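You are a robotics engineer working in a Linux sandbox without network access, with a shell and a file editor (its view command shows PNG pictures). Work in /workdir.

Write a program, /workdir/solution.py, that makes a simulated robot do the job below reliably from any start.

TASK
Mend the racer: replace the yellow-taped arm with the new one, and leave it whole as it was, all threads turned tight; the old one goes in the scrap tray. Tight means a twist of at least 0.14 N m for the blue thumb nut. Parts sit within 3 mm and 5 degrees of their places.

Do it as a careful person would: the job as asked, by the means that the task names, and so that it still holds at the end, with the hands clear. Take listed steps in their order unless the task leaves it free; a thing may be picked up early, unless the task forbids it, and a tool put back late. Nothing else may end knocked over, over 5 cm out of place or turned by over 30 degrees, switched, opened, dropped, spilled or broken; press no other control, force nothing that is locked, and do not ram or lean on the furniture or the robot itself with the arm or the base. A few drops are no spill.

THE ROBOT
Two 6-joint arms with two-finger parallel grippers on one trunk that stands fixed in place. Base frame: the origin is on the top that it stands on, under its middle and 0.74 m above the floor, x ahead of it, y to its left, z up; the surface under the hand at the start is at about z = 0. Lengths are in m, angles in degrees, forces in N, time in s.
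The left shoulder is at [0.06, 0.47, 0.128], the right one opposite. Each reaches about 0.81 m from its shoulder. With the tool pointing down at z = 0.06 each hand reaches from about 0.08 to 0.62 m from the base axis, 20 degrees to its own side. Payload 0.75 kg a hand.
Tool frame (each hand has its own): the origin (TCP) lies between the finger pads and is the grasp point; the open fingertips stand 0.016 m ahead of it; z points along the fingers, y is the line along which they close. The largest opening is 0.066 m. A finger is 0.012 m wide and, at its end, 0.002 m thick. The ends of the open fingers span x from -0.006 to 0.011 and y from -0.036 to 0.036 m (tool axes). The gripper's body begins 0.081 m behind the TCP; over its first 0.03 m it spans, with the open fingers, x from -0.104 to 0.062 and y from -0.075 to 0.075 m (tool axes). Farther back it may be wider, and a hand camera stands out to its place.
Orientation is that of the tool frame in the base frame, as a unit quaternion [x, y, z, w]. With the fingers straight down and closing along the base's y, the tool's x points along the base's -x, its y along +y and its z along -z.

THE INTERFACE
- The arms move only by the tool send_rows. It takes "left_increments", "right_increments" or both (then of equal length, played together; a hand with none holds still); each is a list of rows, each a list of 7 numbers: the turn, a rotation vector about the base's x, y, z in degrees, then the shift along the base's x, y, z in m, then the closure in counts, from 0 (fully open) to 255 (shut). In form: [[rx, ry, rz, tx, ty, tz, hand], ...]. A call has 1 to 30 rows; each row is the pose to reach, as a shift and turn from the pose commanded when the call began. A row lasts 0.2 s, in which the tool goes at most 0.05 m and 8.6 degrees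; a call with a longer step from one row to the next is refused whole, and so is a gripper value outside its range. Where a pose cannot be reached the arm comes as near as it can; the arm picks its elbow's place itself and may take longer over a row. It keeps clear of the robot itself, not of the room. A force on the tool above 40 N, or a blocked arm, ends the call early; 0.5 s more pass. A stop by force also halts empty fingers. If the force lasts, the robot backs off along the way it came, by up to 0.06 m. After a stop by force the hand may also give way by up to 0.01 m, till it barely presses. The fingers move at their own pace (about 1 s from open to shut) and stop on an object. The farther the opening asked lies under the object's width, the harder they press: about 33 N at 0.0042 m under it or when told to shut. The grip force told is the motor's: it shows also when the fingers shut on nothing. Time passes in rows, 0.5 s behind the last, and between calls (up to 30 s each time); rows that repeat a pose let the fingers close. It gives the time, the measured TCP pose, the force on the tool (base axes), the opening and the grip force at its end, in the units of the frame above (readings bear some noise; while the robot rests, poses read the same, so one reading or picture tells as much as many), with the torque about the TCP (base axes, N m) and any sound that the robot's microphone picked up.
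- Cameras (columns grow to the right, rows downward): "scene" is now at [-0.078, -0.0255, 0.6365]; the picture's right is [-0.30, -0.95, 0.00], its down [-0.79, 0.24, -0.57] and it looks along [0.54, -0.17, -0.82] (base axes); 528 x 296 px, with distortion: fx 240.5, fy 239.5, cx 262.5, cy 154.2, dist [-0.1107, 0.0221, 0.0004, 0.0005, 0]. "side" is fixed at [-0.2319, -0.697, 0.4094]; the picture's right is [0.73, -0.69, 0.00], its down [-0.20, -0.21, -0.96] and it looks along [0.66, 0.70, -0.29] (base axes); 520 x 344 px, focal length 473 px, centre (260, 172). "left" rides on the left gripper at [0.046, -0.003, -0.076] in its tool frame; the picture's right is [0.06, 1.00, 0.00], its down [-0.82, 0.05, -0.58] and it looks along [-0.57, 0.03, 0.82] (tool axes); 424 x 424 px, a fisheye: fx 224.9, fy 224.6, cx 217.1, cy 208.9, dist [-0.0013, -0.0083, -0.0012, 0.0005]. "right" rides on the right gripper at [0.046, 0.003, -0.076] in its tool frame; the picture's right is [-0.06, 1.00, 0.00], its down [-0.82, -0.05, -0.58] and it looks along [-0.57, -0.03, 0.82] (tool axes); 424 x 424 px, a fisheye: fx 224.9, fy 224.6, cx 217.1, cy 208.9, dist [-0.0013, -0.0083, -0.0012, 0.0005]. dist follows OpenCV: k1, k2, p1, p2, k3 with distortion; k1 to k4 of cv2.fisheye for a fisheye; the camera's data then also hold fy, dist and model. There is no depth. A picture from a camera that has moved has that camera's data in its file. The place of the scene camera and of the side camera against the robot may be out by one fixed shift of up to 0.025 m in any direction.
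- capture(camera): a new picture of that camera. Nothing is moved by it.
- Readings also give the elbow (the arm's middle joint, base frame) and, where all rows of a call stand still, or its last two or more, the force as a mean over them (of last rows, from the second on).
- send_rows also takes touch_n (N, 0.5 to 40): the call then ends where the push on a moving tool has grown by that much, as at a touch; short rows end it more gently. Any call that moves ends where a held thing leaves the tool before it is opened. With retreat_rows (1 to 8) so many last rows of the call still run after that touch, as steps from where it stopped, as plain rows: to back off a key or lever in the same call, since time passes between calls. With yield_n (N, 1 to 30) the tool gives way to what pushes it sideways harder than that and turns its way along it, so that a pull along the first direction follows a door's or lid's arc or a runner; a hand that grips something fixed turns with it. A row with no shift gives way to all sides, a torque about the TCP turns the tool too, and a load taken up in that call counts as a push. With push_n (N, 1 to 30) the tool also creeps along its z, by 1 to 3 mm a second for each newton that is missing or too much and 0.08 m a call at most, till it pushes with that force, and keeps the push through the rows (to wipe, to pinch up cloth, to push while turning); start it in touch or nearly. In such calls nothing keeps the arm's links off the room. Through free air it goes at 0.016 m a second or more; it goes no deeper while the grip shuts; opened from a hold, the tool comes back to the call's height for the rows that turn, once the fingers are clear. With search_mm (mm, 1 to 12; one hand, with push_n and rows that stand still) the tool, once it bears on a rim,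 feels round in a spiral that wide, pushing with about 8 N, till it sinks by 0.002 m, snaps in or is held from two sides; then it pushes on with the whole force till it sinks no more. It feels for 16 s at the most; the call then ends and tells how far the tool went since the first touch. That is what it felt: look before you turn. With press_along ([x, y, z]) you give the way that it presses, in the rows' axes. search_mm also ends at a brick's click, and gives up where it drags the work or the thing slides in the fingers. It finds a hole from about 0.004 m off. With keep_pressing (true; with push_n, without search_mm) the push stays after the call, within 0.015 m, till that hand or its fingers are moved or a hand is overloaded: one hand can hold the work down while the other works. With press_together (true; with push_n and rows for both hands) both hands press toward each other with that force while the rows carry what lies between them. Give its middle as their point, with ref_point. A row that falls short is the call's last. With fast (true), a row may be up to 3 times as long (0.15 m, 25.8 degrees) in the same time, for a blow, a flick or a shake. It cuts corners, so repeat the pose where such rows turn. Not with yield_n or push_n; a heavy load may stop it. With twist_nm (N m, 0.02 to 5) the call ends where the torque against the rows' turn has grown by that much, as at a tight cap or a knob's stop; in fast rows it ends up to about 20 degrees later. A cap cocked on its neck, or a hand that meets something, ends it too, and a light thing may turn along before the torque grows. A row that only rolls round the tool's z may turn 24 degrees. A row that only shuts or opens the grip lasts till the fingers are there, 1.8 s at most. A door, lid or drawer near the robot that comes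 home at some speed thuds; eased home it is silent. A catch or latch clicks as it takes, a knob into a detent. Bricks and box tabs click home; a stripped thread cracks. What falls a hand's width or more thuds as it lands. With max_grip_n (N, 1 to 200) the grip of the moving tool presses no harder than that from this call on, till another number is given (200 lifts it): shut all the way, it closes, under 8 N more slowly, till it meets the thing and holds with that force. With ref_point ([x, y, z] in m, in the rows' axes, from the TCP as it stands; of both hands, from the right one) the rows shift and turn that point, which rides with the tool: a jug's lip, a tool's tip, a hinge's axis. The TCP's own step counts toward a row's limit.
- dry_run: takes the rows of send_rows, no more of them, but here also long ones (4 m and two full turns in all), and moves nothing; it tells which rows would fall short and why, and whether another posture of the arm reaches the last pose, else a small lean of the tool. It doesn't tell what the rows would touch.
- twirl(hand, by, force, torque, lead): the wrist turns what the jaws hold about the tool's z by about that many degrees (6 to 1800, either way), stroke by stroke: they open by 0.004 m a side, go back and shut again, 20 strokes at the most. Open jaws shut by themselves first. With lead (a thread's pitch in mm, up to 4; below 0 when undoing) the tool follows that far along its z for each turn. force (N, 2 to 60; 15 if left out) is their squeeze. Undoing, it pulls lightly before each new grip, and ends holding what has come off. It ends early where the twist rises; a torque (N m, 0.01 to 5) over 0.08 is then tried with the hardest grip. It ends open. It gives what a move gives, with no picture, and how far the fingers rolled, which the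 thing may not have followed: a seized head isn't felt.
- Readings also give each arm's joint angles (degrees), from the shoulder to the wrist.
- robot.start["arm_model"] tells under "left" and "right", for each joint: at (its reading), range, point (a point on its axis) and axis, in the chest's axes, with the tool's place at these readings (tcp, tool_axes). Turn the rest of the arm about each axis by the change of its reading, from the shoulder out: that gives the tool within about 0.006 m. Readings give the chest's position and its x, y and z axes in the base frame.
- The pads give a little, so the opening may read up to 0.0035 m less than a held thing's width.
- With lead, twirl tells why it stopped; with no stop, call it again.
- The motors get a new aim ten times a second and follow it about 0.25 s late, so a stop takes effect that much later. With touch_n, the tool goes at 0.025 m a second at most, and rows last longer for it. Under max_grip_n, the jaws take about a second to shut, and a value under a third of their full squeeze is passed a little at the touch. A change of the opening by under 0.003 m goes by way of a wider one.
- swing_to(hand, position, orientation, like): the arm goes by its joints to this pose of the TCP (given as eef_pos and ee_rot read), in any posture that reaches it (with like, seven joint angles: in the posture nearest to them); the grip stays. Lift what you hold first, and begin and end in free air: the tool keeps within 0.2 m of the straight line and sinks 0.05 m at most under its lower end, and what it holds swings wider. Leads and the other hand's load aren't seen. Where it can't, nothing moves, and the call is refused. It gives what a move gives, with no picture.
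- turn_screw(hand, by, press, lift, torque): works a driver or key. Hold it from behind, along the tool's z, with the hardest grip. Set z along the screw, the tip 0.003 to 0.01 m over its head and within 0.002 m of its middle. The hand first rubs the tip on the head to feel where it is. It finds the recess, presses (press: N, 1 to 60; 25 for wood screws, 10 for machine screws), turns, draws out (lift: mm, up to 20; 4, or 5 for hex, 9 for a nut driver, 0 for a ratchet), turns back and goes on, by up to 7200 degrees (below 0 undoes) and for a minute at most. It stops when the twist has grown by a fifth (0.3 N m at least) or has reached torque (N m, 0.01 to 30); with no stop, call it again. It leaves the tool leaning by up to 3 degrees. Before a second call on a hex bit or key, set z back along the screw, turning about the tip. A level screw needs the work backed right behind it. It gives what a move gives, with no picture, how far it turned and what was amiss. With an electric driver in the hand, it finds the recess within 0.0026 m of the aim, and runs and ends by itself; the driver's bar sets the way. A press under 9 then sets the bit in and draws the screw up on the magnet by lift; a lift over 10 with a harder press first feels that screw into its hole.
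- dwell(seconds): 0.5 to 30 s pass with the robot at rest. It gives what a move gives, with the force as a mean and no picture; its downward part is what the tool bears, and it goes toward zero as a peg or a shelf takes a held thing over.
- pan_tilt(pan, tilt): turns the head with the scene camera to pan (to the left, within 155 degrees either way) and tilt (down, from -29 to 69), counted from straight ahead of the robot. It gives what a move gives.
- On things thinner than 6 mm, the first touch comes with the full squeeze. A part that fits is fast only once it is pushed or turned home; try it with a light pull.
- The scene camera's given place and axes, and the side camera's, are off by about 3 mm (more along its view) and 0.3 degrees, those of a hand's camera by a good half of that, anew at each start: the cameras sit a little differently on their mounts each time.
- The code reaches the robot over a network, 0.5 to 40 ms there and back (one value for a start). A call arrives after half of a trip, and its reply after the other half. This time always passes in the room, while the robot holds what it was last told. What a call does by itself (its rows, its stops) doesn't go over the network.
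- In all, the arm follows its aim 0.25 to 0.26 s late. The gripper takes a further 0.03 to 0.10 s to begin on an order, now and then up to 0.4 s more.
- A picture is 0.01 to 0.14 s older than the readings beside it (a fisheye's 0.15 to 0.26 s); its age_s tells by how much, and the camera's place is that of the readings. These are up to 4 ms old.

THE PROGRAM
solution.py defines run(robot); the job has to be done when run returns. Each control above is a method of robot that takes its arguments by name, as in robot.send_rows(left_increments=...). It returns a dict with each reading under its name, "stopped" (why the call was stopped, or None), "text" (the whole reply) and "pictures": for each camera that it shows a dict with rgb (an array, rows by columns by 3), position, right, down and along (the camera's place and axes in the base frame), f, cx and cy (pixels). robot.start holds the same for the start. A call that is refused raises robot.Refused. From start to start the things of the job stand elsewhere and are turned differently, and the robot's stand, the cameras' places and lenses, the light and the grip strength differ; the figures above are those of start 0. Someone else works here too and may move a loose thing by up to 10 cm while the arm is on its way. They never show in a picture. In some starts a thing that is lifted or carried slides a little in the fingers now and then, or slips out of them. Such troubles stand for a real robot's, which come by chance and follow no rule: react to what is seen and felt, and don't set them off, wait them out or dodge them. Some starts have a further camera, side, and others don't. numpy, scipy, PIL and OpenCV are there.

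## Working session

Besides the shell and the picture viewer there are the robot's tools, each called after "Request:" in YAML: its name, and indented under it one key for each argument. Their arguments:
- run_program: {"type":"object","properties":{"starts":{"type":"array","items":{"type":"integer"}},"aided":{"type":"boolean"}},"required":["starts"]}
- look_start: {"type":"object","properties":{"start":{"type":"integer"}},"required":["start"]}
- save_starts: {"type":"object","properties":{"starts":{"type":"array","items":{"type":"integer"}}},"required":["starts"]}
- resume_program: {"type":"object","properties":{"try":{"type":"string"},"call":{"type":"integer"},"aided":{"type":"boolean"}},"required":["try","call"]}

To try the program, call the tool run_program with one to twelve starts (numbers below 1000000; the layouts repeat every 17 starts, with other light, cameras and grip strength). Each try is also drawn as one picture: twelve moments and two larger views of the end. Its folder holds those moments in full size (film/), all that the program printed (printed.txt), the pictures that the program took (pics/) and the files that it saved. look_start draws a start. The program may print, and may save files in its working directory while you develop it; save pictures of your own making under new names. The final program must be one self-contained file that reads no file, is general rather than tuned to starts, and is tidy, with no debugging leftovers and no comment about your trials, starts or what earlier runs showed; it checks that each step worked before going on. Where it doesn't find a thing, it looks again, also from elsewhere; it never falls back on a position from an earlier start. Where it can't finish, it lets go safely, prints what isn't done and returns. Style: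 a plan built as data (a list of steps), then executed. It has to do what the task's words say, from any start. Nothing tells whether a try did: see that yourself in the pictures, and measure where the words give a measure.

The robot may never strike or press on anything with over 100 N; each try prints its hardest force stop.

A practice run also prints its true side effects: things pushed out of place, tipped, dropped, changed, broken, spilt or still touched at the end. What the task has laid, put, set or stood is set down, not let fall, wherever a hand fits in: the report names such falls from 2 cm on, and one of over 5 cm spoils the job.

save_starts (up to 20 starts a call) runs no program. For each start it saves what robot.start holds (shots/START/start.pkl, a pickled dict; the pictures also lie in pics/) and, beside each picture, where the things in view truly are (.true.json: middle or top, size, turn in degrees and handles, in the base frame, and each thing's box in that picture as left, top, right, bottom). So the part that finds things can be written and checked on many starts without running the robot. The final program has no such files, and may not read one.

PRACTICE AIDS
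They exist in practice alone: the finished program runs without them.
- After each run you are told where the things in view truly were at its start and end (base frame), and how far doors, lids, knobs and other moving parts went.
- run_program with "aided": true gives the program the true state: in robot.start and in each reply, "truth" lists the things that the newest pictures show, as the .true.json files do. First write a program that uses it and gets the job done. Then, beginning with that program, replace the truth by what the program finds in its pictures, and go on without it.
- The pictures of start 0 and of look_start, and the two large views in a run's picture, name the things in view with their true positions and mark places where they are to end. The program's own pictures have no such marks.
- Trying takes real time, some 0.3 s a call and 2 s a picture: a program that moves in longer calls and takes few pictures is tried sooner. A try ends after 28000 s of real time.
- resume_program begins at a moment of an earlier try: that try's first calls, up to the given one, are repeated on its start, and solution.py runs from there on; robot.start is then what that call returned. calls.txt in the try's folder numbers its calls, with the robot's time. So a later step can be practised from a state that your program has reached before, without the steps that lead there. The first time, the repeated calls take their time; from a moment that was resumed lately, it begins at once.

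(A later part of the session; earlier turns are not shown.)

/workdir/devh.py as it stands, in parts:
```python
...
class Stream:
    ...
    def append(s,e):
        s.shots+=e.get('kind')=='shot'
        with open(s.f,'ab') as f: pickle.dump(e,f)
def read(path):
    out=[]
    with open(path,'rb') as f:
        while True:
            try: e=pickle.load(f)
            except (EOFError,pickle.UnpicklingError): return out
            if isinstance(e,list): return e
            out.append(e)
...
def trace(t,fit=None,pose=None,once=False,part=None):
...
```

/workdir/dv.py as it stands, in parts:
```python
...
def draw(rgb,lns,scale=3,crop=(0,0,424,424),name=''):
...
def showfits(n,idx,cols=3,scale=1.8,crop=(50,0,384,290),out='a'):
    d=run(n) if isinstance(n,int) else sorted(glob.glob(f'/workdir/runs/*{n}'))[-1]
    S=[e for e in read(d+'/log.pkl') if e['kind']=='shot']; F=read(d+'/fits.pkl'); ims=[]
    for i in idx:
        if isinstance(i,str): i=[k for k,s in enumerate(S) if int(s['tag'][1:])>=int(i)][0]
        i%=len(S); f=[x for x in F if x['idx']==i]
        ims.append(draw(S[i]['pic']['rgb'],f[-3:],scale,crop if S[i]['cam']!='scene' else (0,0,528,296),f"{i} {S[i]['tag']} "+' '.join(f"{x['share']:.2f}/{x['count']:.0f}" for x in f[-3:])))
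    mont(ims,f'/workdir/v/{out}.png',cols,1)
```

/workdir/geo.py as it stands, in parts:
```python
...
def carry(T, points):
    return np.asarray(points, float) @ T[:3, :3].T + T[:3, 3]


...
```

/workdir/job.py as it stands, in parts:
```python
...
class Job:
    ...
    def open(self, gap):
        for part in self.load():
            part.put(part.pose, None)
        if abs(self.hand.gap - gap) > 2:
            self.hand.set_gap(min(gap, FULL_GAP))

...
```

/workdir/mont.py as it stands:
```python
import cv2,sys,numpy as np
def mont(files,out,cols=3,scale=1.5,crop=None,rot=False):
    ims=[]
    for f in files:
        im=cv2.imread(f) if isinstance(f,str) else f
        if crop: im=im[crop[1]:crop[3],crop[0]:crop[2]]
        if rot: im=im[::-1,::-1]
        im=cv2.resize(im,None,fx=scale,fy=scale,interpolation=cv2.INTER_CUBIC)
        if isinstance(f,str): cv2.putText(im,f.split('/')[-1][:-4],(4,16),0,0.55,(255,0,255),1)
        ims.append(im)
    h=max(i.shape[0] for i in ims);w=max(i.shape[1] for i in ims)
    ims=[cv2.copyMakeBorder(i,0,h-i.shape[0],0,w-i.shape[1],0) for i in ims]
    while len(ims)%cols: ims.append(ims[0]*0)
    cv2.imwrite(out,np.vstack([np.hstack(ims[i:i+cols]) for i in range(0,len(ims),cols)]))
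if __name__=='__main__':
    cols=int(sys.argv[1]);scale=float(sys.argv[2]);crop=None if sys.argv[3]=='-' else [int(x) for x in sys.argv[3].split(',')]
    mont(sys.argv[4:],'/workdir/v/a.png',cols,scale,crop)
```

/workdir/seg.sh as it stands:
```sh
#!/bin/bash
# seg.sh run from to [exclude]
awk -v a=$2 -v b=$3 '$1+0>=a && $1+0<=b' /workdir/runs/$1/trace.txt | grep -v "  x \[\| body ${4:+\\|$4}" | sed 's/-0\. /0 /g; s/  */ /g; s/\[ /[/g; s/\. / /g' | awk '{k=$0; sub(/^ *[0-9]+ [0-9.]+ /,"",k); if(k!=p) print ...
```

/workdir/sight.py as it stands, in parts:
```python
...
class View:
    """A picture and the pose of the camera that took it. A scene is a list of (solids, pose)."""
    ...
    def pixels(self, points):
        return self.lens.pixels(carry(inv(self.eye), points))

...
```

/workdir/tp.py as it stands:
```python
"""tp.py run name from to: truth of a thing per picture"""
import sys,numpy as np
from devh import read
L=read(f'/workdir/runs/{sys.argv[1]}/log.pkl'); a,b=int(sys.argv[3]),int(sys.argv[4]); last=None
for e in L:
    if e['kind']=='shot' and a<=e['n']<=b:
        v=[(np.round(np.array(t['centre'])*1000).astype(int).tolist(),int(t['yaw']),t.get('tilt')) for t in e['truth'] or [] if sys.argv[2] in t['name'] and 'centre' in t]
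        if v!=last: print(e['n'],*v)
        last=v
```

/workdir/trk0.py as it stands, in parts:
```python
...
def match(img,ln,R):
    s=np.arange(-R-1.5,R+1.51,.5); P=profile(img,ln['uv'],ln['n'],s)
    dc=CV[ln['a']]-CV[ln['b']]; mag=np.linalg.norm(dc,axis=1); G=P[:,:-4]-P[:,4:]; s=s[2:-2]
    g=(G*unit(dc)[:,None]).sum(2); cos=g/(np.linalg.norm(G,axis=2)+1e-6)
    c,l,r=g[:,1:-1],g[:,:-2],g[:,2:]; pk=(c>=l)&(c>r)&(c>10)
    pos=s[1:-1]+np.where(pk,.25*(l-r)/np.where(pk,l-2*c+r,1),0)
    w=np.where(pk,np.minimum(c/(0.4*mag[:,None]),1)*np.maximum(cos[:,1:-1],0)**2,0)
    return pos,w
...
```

View /workdir/v/a.png

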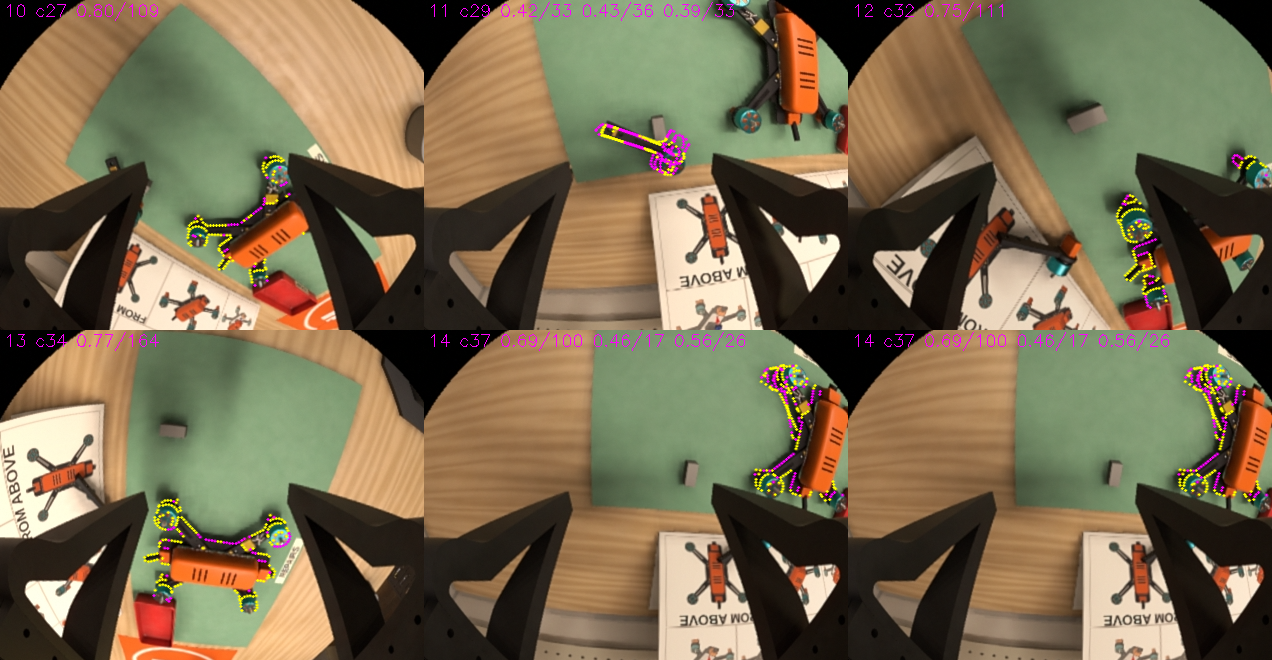

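```bash
cd /workdir && python3 - <<'EOF'
from dv import *
ims=[]
for r,ns in (('029_start2',(4,6,29)),('028_start2',(4,29,32))):
    L=read(f'runs/{r}/log.pkl')
    S=[e for e in L if e['kind']=='shot']
    for n in ns:
        s=[s for s in S if s['n']>=n][0]
        ims.append(draw(s['pic']['rgb'],[],1.3,(60,20,400,260),f"{r} {s['n']}"))
mont(ims,'v/a.png',3,1)
L=read('runs/029_start2/log.pkl')
for e in L:
    if 26<=e['n']<=32: print(e['n'],e['kind'],e['o'].get('time_s'),np.round(np.array(e['o']['right_eef_pos'])*1000),e['o'].get('heard'),len(e['k'].get('right_increments',[])), [ (t['centre'],t['yaw'],t.get('tilt')) for t in (e.get('truth') or e['o'].get('truth') or []) if t['name']=='arm' and (t['centre'][0]>.39)])
EOF
```

```text
26 send_rows 54.7 [ 264. -257.  207.] None 20 [([0.423, -0.27, 0.038], 55.0, 0)]
27 shot 54.7 [ 264. -257.  207.] None 0 [([0.423, -0.27, 0.038], 55.0, 0)]
28 send_rows 58.2 [ 388. -270.  206.] None 14 [([0.423, -0.27, 0.038], 55.0, 0)]
29 shot 58.2 [ 388. -270.  206.] None 0 [([0.423, -0.27, 0.038], 55.0, 0)]
30 send_rows 61.1 [ 389. -270.  206.] None 6 [([0.423, -0.27, 0.038], 55.0, 0)]
31 send_rows 63.4 [ 433. -254.  123.] None 9 [([0.508, -0.144, 0.035], 116.0, 69)]
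32 shot 63.4 [ 433. -254.  123.] None 0 [([0.508, -0.144, 0.035], 116.0, 69)]
```

View /workdir/v/a.png

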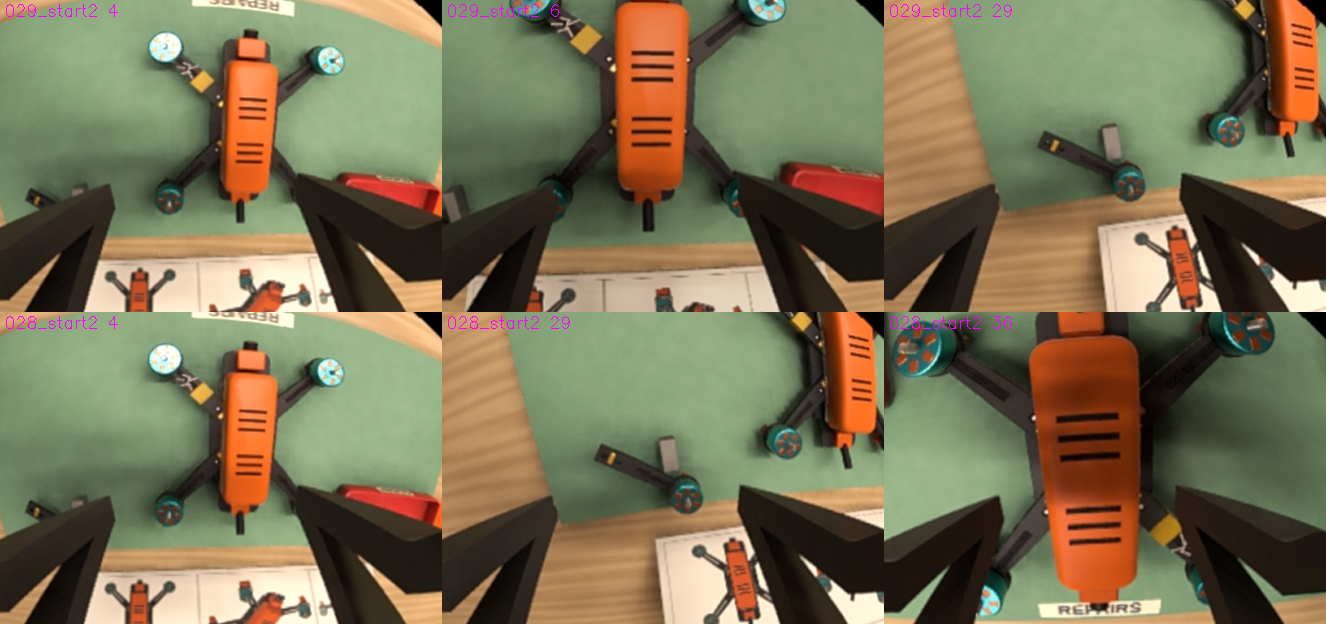

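```bash
cd /workdir && W=150 ./seg.sh 029_start10 165 215 'cal \[' | head -40; python3 tp.py 029_start10 plate 190 215; python3 -c "
from dv import *
showfits('029_start10',['172','176','200','204','207','210'],3,1.2,(40,0,384,290))"
```

```text
 166 298.4 rear nut 0.93/44 by [0.1 0 -0.3] [0 0 0.] err [0.3 0.5 -0.4] y0 t0/0
 166 298.4 height 4.49 model 4.81
 166 298.4 regrip [-0.76 -1.26 1.15]
 169 304.9 stroke -320 gap 21.0 mz -0.03 True
 170 304.9 rear nut 0.95/30 by [-0.3 -0.2 0.1] [0 0 0.] err [0.1 0.2 -1 ] y0 t0/0
 172 307.6 rear nut 0.68/14 by [0 0 -0.1] [0 0 0.] err [0.2 -0.5 -0.5] y0 t0/0
 172 307.6 hold 0.88/17 by [7.2 5.3 -0.3] [5.8 -13.2 11.3] err [-2 -0.6 -2.1] y0 t15/0
 172 307.6 TROUBLE take off the rear nut: the rear nut has slid in the fingers
 173 311.1 take rear nut right False [386.75 -79.69 123.17 -0.1 -0.35 -150.67] [281.99 53.96 32.5 15.17 -8.89 118.07]
 177 318.3 rear nut 0.57/17 by [-0.3 -0.1 -0.1] [0 0 0.] err [-1.4 3.5 -1.8] y0 t0/14
 177 318.3 hold 1.00/31 by [-3.2 4.9 2.5] [10.6 4.6 2.9] err [-0.6 0.7 0 ] y0 t11/14
 177 318.3 TROUBLE take off the rear nut: the rear nut has slid in the fingers
 178 321.8 take rear nut right False [282.17 51.57 91.64 14.97 -7.84 118.25] [260.24 59.67 31.19 3.75 -1.04 118.57]
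 182 327.4 rear nut 1.00/30 by [0 0 -0.1] [0 0 0.] err [-1.2 -0.8 -1.3] y0 t0/3
 187 334.1 rear nut 0.91/40 by [-0.6 -0.3 -0.1] [0.1 -0.1 0.1] err [-1.4 -0.5 -0.4] y0 t0/0
 188 335.6 === take off the rear nut
 188 335.6 take plate right False [346.09 -78.54 55.52 -0.02 -0.05 -0.43] [303 -340.02 30.4 0 0 -0.43]
 193 343.6 plate 1.00/337 by [0.3 -0.7 0.2] [-0.2 0.1 -0.2] err [-0.4 -0.3 0.5] y-90 t0/0
 195 345.8 plate 0.99/398 by [0 0 0.] [0.1 -0.1 0 ] err [-0.5 -0.3 0.7] y-90 t0/0
 199 352.1 plate 0.97/380 by [0.3 0.9 0.1] [0.2 0 -0.1] err [-0.3 -0.5 0.8] y-90 t0/0
 201 356.4 ! send_rows ['stopped in row 11 (right hand): the held thing left the tool; the commanded pose is now the measured one']
 201 356.4 TROUBLE take off the clamp plate: a move was stopped: stopped in row 11 (right hand): the held thing left the tool; the commanded pose is n
 205 361.2 spot plate 1.00 0.31/17 at [546.7 -220.3 60.1 -39.5 165.8 0.5] by [-8.7 6 2.2] [2 -9.3 6.8]
 205 361.2 spot plate 0.99 0.53/27 at [547.5 -240.2 56.4 -3 179.8 4.3] by [-0.5 -1.9 -1.5] [2.7 -0.1 1.9]
 205 361.2 spot plate 0.99 0.53/27 at [549.2 -240.4 54.4 -176.5 -3 -4.9] by [-7.1 -6.7 -3.5] [3.7 -2.9 -8 ]
 205 361.2 spot plate 0.97 0.34/18 at [546.2 -219.7 55.3 167.5 57.5 10.3] by [-10.7 1.8 -2.6] [-0.8 -7.1 7.9]
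 208 367.7 spot plate 1.00 0.53/30 at [548.4 -240 54.3 -11.4 178.7 14.6] by [-3 -13.6 -3.6] [9.3 1.3 -12.7]
 208 367.7 spot plate 0.99 0.54/31 at [548 -239.9 54.6 -170.4 -10.8 -5 ] by [-8.3 -10.1 -3.3] [9.4 -2.5 -2.8]
 208 367.7 spot plate 0.98 0.31/18 at [546.7 -216.1 55.5 -170.2 -54.2 -10.6] by [-10.2 1.4 -2.4] [2.8 -6.3 5.3]
 208 367.7 spot plate 0.98 0.34/20 at [547.1 -217.3 55.8 -48.2 166.7 5.7] by [-8 -2.8 -2.1] [5.3 -5.2 2.3]
 211 375.0 spot plate 0.35 0.53/14 at [526.8 -166.9 60.9 73.6 -158.9 7.4] by [4.2 12 3 ] [-6.4 2.2 -0.3]
 211 375.0 spot plate 0.33 0.48/11 at [509.5 -161.9 59.8 101.3 -141.7 8.6] by [-0.9 17.5 1.9] [-7.8 1.4 1.1]
 211 375.0 spot plate 0.32 0.52/23 at [515.2 -203.5 57.1 117.4 -127.8 1.6] by [4.9 3.9 -0.8] [-4.6 4.7 15.1]
 211 375.0 spot plate 0.31 0.55/25 at [515 -203.4 56.4 130.7 120.2 -8.3] by [1.4 5.2 -1.5] [-4.9 3.1 15.2]
 214 383.1 spot plate 0.49 0.47/41 at [518.5 -130.7 60.2 127 122.5 -3.7] by [-3.3 9.3 2.3] [-4.2 -0.8 -2.1]
 214 383.1 spot plate 0.38 0.50/43 at [523.6 -127.8 52.5 120.7 -125.3 -1.5] by [1.3 12.2 -5.4] [-3.6 5 -2.1]
 214 383.1 spot plate 0.32 0.26/22 at [511.6 -130.6 60.5 91.1 144.2 0.5] by [-13.9 8.5 2.6] [-4.4 -8.3 -4.5]
 214 383.1 spot plate 0.32 0.41/53 at [519.5 -150.5 -30.4 0.9 8.9 87.1] by [-1.2 -7.3 -4.9] [-5.1 6.3 -2.7]
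 214 383.1 spot plate 0.49 0.60/67 at [522 -203.9 57 -124.7 -122.6 7.4] by [7 -0.5 0.6] [5.8 4.7 3.5]
 214 383.1 TROUBLE take off the clamp plate: no grip takes the plate to its place
193 ([330, -76, 41], -90, 0)
199 ([330, -75, 71], -90, 0)
205 ([309, -185, 31], -90, 56)
```

View /workdir/v/a.png

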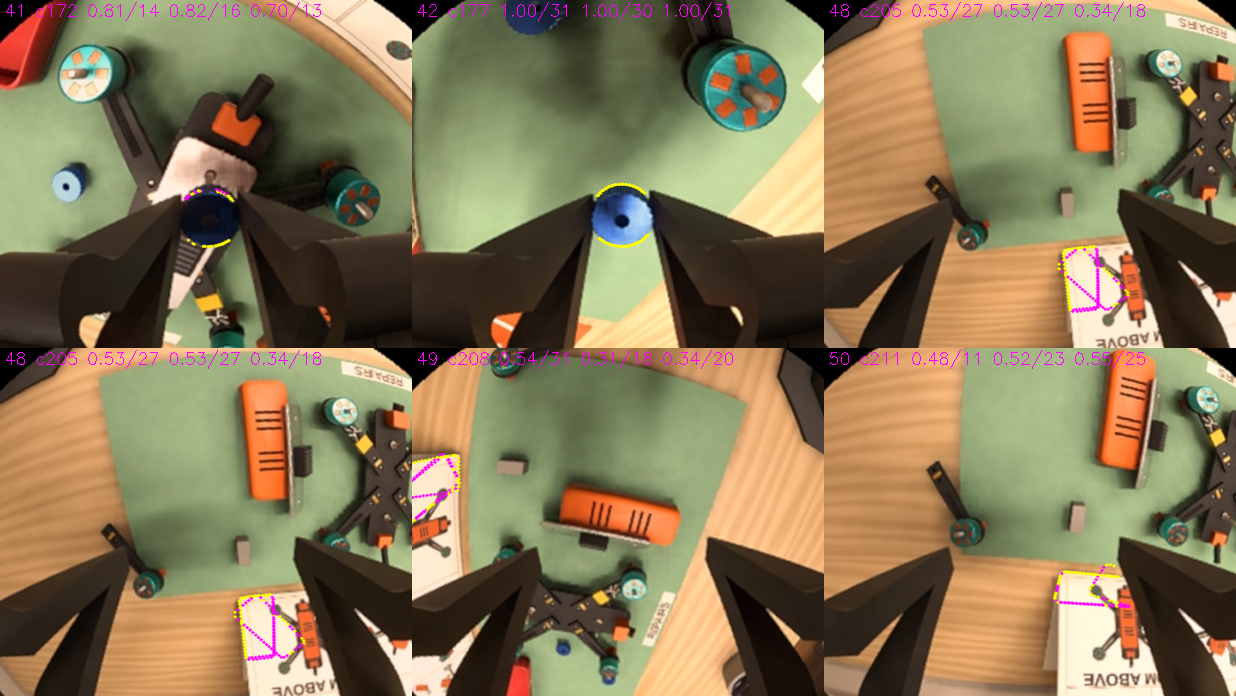

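```bash
cd /workdir && cat > sl.py <<'EOF'
"""sl.py run: fits that jumped or are far from the truth"""
import sys,re,glob,numpy as np
for d in sorted(glob.glob(f'/workdir/runs/{sys.argv[1]}*')):
    print('##',d.split('/')[-1]); last=''; c=0
    for l in open(d+'/trace.txt'):
        m=re.match(r'\s*(\d+)\s+\S+ (.*?) (\d\.\d\d)/(\d+) by \[(.*?)\] \[(.*?)\] err \[(.*?)\] y(\S+) t(\d+)/(\d+)',l)
        if not m: continue
        by,rot,err=[np.array(m[k].split(),float) for k in (5,6,7)]
        if abs(err).max()>float(sys.argv[2]) or abs(int(m[9])-int(m[10]))>4 or m[2]=='hold' or np.linalg.norm(rot)>5:
            c=c+1 if m[2]==last else 0; last=m[2]
            if c<2: print(m[1],m[2],m[3],m[4],'by',by.round().astype(int),rot.round().astype(int),'err',err.round().astype(int),f't{m[9]}/{m[10]}')
EOF
python3 sl.py 029 4.5 | sed 's/  */ /g; s/\[ /[/g' | head -90
```

```text
## 029_start0
219 old arm 0.88 185 by [8 -4 -3] [-1 2 -6] err [1 -3 0] t3/3
222 tray 0.94 157 by [-2 -2 -2] [0 0 0] err [0 -5 -2] t2/0
229 old arm 0.38 65 by [-7 -3 -13] [-6 2 4] err [1 -6 1] t6/13
1013 canopy 1.00 455 by [0 0 -3] [0 0 0] err [5 4 0] t1/1
1022 canopy 1.00 363 by [0 0 1] [0 0 0] err [5 3 0] t0/0
## 029_start10
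172 hold 0.88 17 by [7 5 0] [6 -13 11] err [-2 -1 -2] t15/0
177 rear nut 0.57 17 by [0 0 0] [0 0 0] err [-1 4 -2] t0/14
177 hold 1.00 31 by [-3 5 2] [11 5 3] err [-1 1 0] t11/14
## 029_start14
429 rear nut 0.00 0 by [0 0 0] [0 0 0] err [58 -14 0] t0/0
446 rear nut 0.94 28 by [0 2 2] [0 0 0] err [1 0 -9] t5/0
468 hold 0.94 18 by [6 -1 -3] [-2 -13 -1] err [-4 1 -6] t13/4
473 rear nut 0.98 26 by [0 0 0] [0 0 0] err [0 -5 -4] t2/15
475 rear nut 0.98 27 by [0 0 0] [0 0 0] err [-1 -4 -5] t1/16
517 hold 1.00 31 by [-3 -10 5] [-18 4 1] err [0 -2 -3] t19/34
521 rear nut 0.93 25 by [0 0 0] [0 0 0] err [-3 3 -4] t1/16
523 rear nut 0.95 29 by [0 0 0] [0 0 0] err [-2 1 -4] t1/15
## 029_start2
## 029_start4
254 new arm 0.90 180 by [0 1 0] [0 0 0] err [-6 1 -1] t0/0
256 new arm 0.94 223 by [0 0 0] [0 0 0] err [-6 1 -1] t0/0
580 rear nut 0.39 16 by [0 0 5] [0 0 0] err [1 2 5] t1/0
## 029_start5
229 old arm 0.36 65 by [-9 -4 -14] [-6 3 4] err [-2 -3 0] t6/13
## 029_start7
191 rear nut 0.86 27 by [-3 -2 2] [0 0 0] err [-1 0 -9] t7/0
196 rear nut 0.92 36 by [-2 -1 0] [0 0 0] err [-2 -1 3] t7/0
208 hold 1.00 31 by [15 10 3] [14 -18 0] err [-1 0 1] t30/3
213 rear nut 1.00 29 by [0 0 0] [0 0 0] err [0 0 1] t1/31
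218 rear nut 0.99 41 by [2 2 0] [0 0 0] err [2 2 -2] t1/40
561 hold 0.96 25 by [-13 -6 2] [-7 17 1] err [0 1 -2] t18/61
563 rear nut 0.98 34 by [0 0 0] [0 0 0] err [0 1 -1] t0/45
565 rear nut 0.98 35 by [0 0 0] [0 0 0] err [1 0 -2] t1/46
585 hold 0.70 24 by [-26 -8 12] [-12 35 2] err [0 1 -2] t37/70
## 029_start8
223 old arm 0.36 59 by [0 1 -13] [-5 2 -1] err [0 -4 0] t5/13
242 hold 0.66 51 by [-6 2 -19] [-7 8 2] err [-4 2 -8] t95/93
246 hold 0.71 57 by [0 0 0] [-1 1 0] err [2 1 -2] t94/94
292 new arm 0.97 139 by [-4 -3 -19] [-11 6 1] err [-2 1 1] t13/13
299 new arm 0.84 143 by [0 2 -5] [1 1 -1] err [-2 4 -5] t12/13
308 hold 0.88 222 by [-1 -3 1] [-4 3 0] err [-1 3 -3] t14/13
313 hold 0.68 139 by [1 -3 -2] [0 1 -2] err [0 0 0] t1/1
```

```bash
cd /workdir && W=135 ./seg.sh 029_start14 425 480 'cal \[\|miss\|beside' | head -32; echo; W=135 ./seg.sh 029_start7 176 220 'cal \[\|miss\|beside' | head -32; python3 tp.py 029_start7 nut 176 190
```

```text
 429 690.6 rear nut 0.00/0 by [0 0 -0.] [0 0 0.] err [57.7 -14.4 -0.5] y0 t0/0
 429 690.6 TROUBLE set the rear nut on its stud: the rear nut is not where it was
 435 699.5 spot rear nut 0.53 0.18/3 at [227.1 127.1 20.3 0.5 127 127.1] by [-0.1 -4.9 0.2] [0 0 -0.5]
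 435 699.5 spot rear nut 0.53 0.28/4 at [203.5 218.2 21.6 89 23.4 22.8] by [-3.2 3.6 1.5] [1.1 0.6 -0.6]
 435 699.5 spot rear nut 0.52 0.31/5 at [272.9 191.1 18.7 77 -54.3 -54.7] by [3.3 0.8 -1.3] [-0.2 0.5 -0.3]
 435 699.5 spot rear nut 0.52 0.31/6 at [227.7 175.1 -26.8 0.3 -0.1 -150.3] by [-0.3 -0.9 0.8] [0 -0.2 -0.3]
 438 703.4 spot rear nut 0.52 0.41/5 at [193.7 193.8 19 80.2 46.5 47.1] by [3.3 -1 -1 ] [-0.4 -0.6 0.2]
 438 703.4 spot rear nut 0.52 0.28/5 at [220.5 126.5 19.8 10.3 122.2 122.2] by [1 -2.3 -0.2] [0 0 0.3]
 438 703.4 spot rear nut 0.52 0.40/6 at [270.1 197.3 22.5 83.6 -48.2 -45.8] by [3.6 0 2.4] [1.5 -2.6 0 ]
 438 703.4 spot rear nut 0.50 0.13/3 at [229.2 167.3 -28.7 0 1.1 -119.9] by [1.2 -4.7 -1.1] [0.8 0.5 0.1]
 441 707.4 spot rear nut 0.95 0.88/14 at [195 203.5 17.8 76.8 36.2 41.6] by [0.1 -1.4 -2.2] [-4.6 -5.8 0.7]
 441 707.4 spot rear nut 0.91 0.88/14 at [220 132 17 12.5 110.1 129.6] by [-3.5 -0.8 -3.1] [9.2 -1.6 -2.7]
 441 707.4 spot rear nut 0.89 0.95/18 at [227.8 173.8 -28.2 -1.8 0.6 129.1] by [-0.2 -2.2 -0.6] [-1 -1.1 -0.9]
 441 707.4 spot rear nut 0.89 0.74/13 at [272.5 176.6 25.5 73.2 -72.4 -65.7] by [0.5 1.5 5.5] [-0.4 -5.1 1.1]
 443 711.3 spot rear nut 0.97 0.81/25 at [194.8 204.8 28 97.5 47.3 29.1] by [4 -0.1 8 ] [7.5 15.5 -2.3]
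 443 711.3 spot rear nut 0.97 0.53/16 at [270.7 163.5 6.6 56.5 -74 -81.6] by [-0.5 -4 -13.5] [-0.2 7.1 -3.6]
 443 711.3 spot rear nut 0.94 1.00/31 at [228.3 169.5 -36.3 -4 6.8 149.5] by [4.3 -6.5 -8.7] [-5.6 -1.6 -0.4]
 443 711.3 spot rear nut 0.91 1.00/31 at [228.5 171.4 -36.7 -2.4 -2.9 -48.3] by [0.5 -4.5 -9.1] [-3.3 -1.6 1.7]
 443 711.3 spot rear nut 0.97 1.00/31 at [229.1 170.4 -37.6 -5.1 3.5 127.7] by [1.3 -3.4 -9.4] [-3.3 -1.4 -1.4]
 446 715.8 rear nut 0.94/28 by [-0.4 2.5 1.6] [-0.1 0.2 0 ] err [0.7 0.3 -8.8] y0 t5/0
 446 715.8 gauge 7.4 [0.2 -1 -1.4] y0 t5/0
 446 715.8 take rear nut left False [225.29 176.32 28.6 -4.28 5.49 157.66] [375.36 21.34 62.43 -0.08 0.32 165.18]
 451 723.8 rear nut 0.87/33 by [-0.1 0.3 0 ] [0.1 0.1 -0.1] err [0.6 -0.5 -1.4] y0 t5/0
 455 728.6 rear nut 0.77/35 by [-0.7 0.7 0 ] [0.2 0 0.1] err [0 -0.2 -1.4] y0 t5/0
 462 737.4 rear nut 0.73/22 by [-0.6 1.6 0.1] [0 0 -0.] err [-0.6 -0.6 -1.3] y0 t5/2
 464 739.5 rear nut 0.89/27 by [0.1 0 0.2] [0 0 -0.] err [-0.8 -0.1 -1.4] y0 t5/2
 468 746.9 rear nut 0.27/5 by [0 -0.1 1.8] [0 0 -0.] err [-0.5 -0.1 0.6] y0 t1/4
 468 746.9 hold 0.94/18 by [5.8 -0.7 -3.4] [-1.9 -12.6 -0.6] err [-4.1 0.7 -5.7] y0 t13/4
 468 746.9 TROUBLE set the rear nut on its stud: the rear nut has slid in the fingers
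 469 750.4 take rear nut left False [383.37 15.45 129.38 0.03 -2.37 165.49] [377.9 25.97 64.11 -11.04 -10.11 -104.03]
 473 755.6 rear nut 0.98/26 by [0 0 0.3] [0 0 -0.] err [-0.5 -4.9 -4.5] y0 t2/15
 475 757.8 rear nut 0.98/27 by [0 0 -0.] [0 0 0.] err [-1.3 -4.3 -4.8] y0 t1/16

 177 312.9 rear nut 0.84/22 by [0 -0.1 -0.5] [0 0 0.] err [-0.1 -0.4 -0.3] y0 t1/0
 177 312.9 take rear nut right False [354.64 -13.69 91.65 -0.23 -0.33 -143.42] [199.36 -140.8 32.67 -0.16 0.56 -143.41]
 180 320.6 ! send_rows ['stopped in row 5 (right hand): the held thing left the tool; the commanded pose is now the measured one']
 180 320.6 TROUBLE take off the rear nut: a move was stopped: stopped in row 5 (right hand): the held thing left the tool; the commande
 186 330.1 spot rear nut 0.98 0.70/11 at [188.3 -183.3 22.1 13.8 125.4 113.3] by [-3.3 -0.2 2 ] [-5.8 -0.2 -4 ]
 186 330.1 spot rear nut 0.97 0.69/11 at [155.7 -125.9 24.9 82 59.3 52.8] by [-3.2 -1.7 4.8] [1.7 5.9 1.4]
 186 330.1 spot rear nut 0.97 1.00/19 at [205.2 -137.9 -35.9 4.6 -5.5 -50.3] by [5.2 2.1 -8.3] [1.8 -6.7 -0.4]
 186 330.1 spot rear nut 0.97 0.53/8 at [245.2 -141.2 17.8 68 -70.7 -70.2] by [1.2 -0.4 -2.2] [-0.5 0.1 -1.7]
 188 334.1 spot rear nut 0.98 0.75/23 at [188.3 -179.7 31.9 24.2 137.9 100.8] by [4.2 1.4 11.8] [-16.1 9 3.1]
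 188 334.1 spot rear nut 0.98 1.00/31 at [199.8 -140.3 -35.9 -2.8 -2.3 -110.8] by [-0.1 -0.3 -8.3] [-3 0.8 -0.8]
 188 334.1 spot rear nut 0.97 0.61/16 at [241.1 -117.2 12 76.8 -46.2 -50.5] by [2.6 1.5 -8.1] [-1.5 3.9 -2.7]
 188 334.1 spot rear nut 0.96 0.63/18 at [162.8 -112.6 24.8 96.2 45.6 44.1] by [0.4 4.6 4.7] [11.5 7.7 -4.1]
 188 334.1 spot rear nut 0.98 1.00/31 at [206.3 -135.4 -37.9 5.1 -5.1 -48.9] by [1.1 2.6 -2 ] [0.6 0.1 1.4]
 191 338.6 rear nut 0.86/27 by [-3.4 -2.2 1.9] [0.1 0 0 ] err [-1.2 -0.5 -9 ] y0 t7/0
 191 338.6 gauge 12.2 [1 0.1 3.6] y0 t7/0
 191 338.6 take rear nut right False [199.05 -138.98 33.68 0.05 -7.18 40.94] [240.53 -159.54 29.8 0 0 40.85]
 196 347.2 rear nut 0.92/36 by [-1.5 -1.1 -0.1] [0.2 -0.2 0 ] err [-1.7 -0.8 3.4] y0 t7/0
 199 350.5 rear nut 0.69/32 by [-0.7 -0.9 -0.1] [0 -0.1 -0.1] err [-2.3 -1.7 3.3] y0 t7/0
 206 359.3 rear nut 0.47/14 by [-0.1 0.5 -0.1] [0 0 -0.] err [-2.4 -0.2 3.3] y0 t7/2
 208 361.3 rear nut 0.61/18 by [0.4 -0.2 -1.6] [0 0 0.] err [-2.4 -0.8 1.7] y0 t8/3
 208 361.3 hold 1.00/31 by [14.7 10.5 3 ] [13.8 -17.8 0.1] err [-0.7 0 1 ] y0 t30/3
 208 361.3 TROUBLE take off the rear nut: the rear nut has slid in the fingers
 209 364.3 take rear nut right False [198.33 -140.68 78.13 -0.63 -7.39 40.98] [242.84 -157.66 30.84 -7.15 22.73 40.03]
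 213 370.5 rear nut 1.00/29 by [0 0 -0.3] [0 0 -0.] err [0.1 0.4 1 ] y0 t1/31
 218 377.1 rear nut 0.99/41 by [1.6 1.8 0.1] [-0.1 0 0 ] err [1.7 1.6 -2.2] y0 t1/40
 219 378.4 === take off the rear nut
 219 378.4 take plate left False [306.86 -16.73 56.04 0.06 0.16 -178.13] [237 139.9 30.4 0 0 -178.13]
177 ([438, -153, 16], -131, 0) ([374, -24, 75], -62, 0)
186 ([438, -153, 16], -131, 0) ([215, -145, 16], -75, 0)
188 ([215, -145, 16], -75, 0)
```

```bash
cd /workdir && cat > t14.py <<'EOF'
from dv import *
from sight import *
import sys
ims=[]
for a in sys.argv[1:]:
    r,ns=a.split(':'); d=f'runs/{r}'; S=[e for e in read(d+'/log.pkl') if e['kind']=='shot']; F=[f for f in read(d+'/fits.pkl') if f['n']==2]
    for n in map(int,ns.split(',')):
        f=max([f for f in F if S[f['idx']]['n']==n],key=lambda f:f['share']*f['count']); pic=S[f['idx']]['pic']; v=View(pic,f['eye']); u=v.pixels(carry(f['pose'],[0,0,44]))
        im=cv2.getRectSubPix(np.clip(v.rgb,0,255).astype(np.uint8)[...,::-1].copy(),(76,76),(float(u[0]),float(u[1])))
        im=(255*(im/255.)**.7).astype(np.uint8)
        im=cv2.resize(im,None,fx=2.6,fy=2.6,interpolation=cv2.INTER_CUBIC)
        cv2.putText(im,f"{r[9:]} {n} {f['share']:.2f}",(2,12),0,0.45,(255,0,255),1); ims.append(im)
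mont(ims,'v/a.png',7,1)
EOF
grep "rear nut [01]" runs/029_start7/trace.txt | awk '$1>530{printf "%s,",$1}'; python3 t14.py 029_start7:186,188,191,196,199,206,208,213,218,561,563,565,585 029_start14:441,443,446,451,462,464,468,473
```

```text
531,533,535,537,539,541,543,545,547,549,551,553,555,557,559,561,563,565,567,569,571,573,575,577,579,581,583,585,
```

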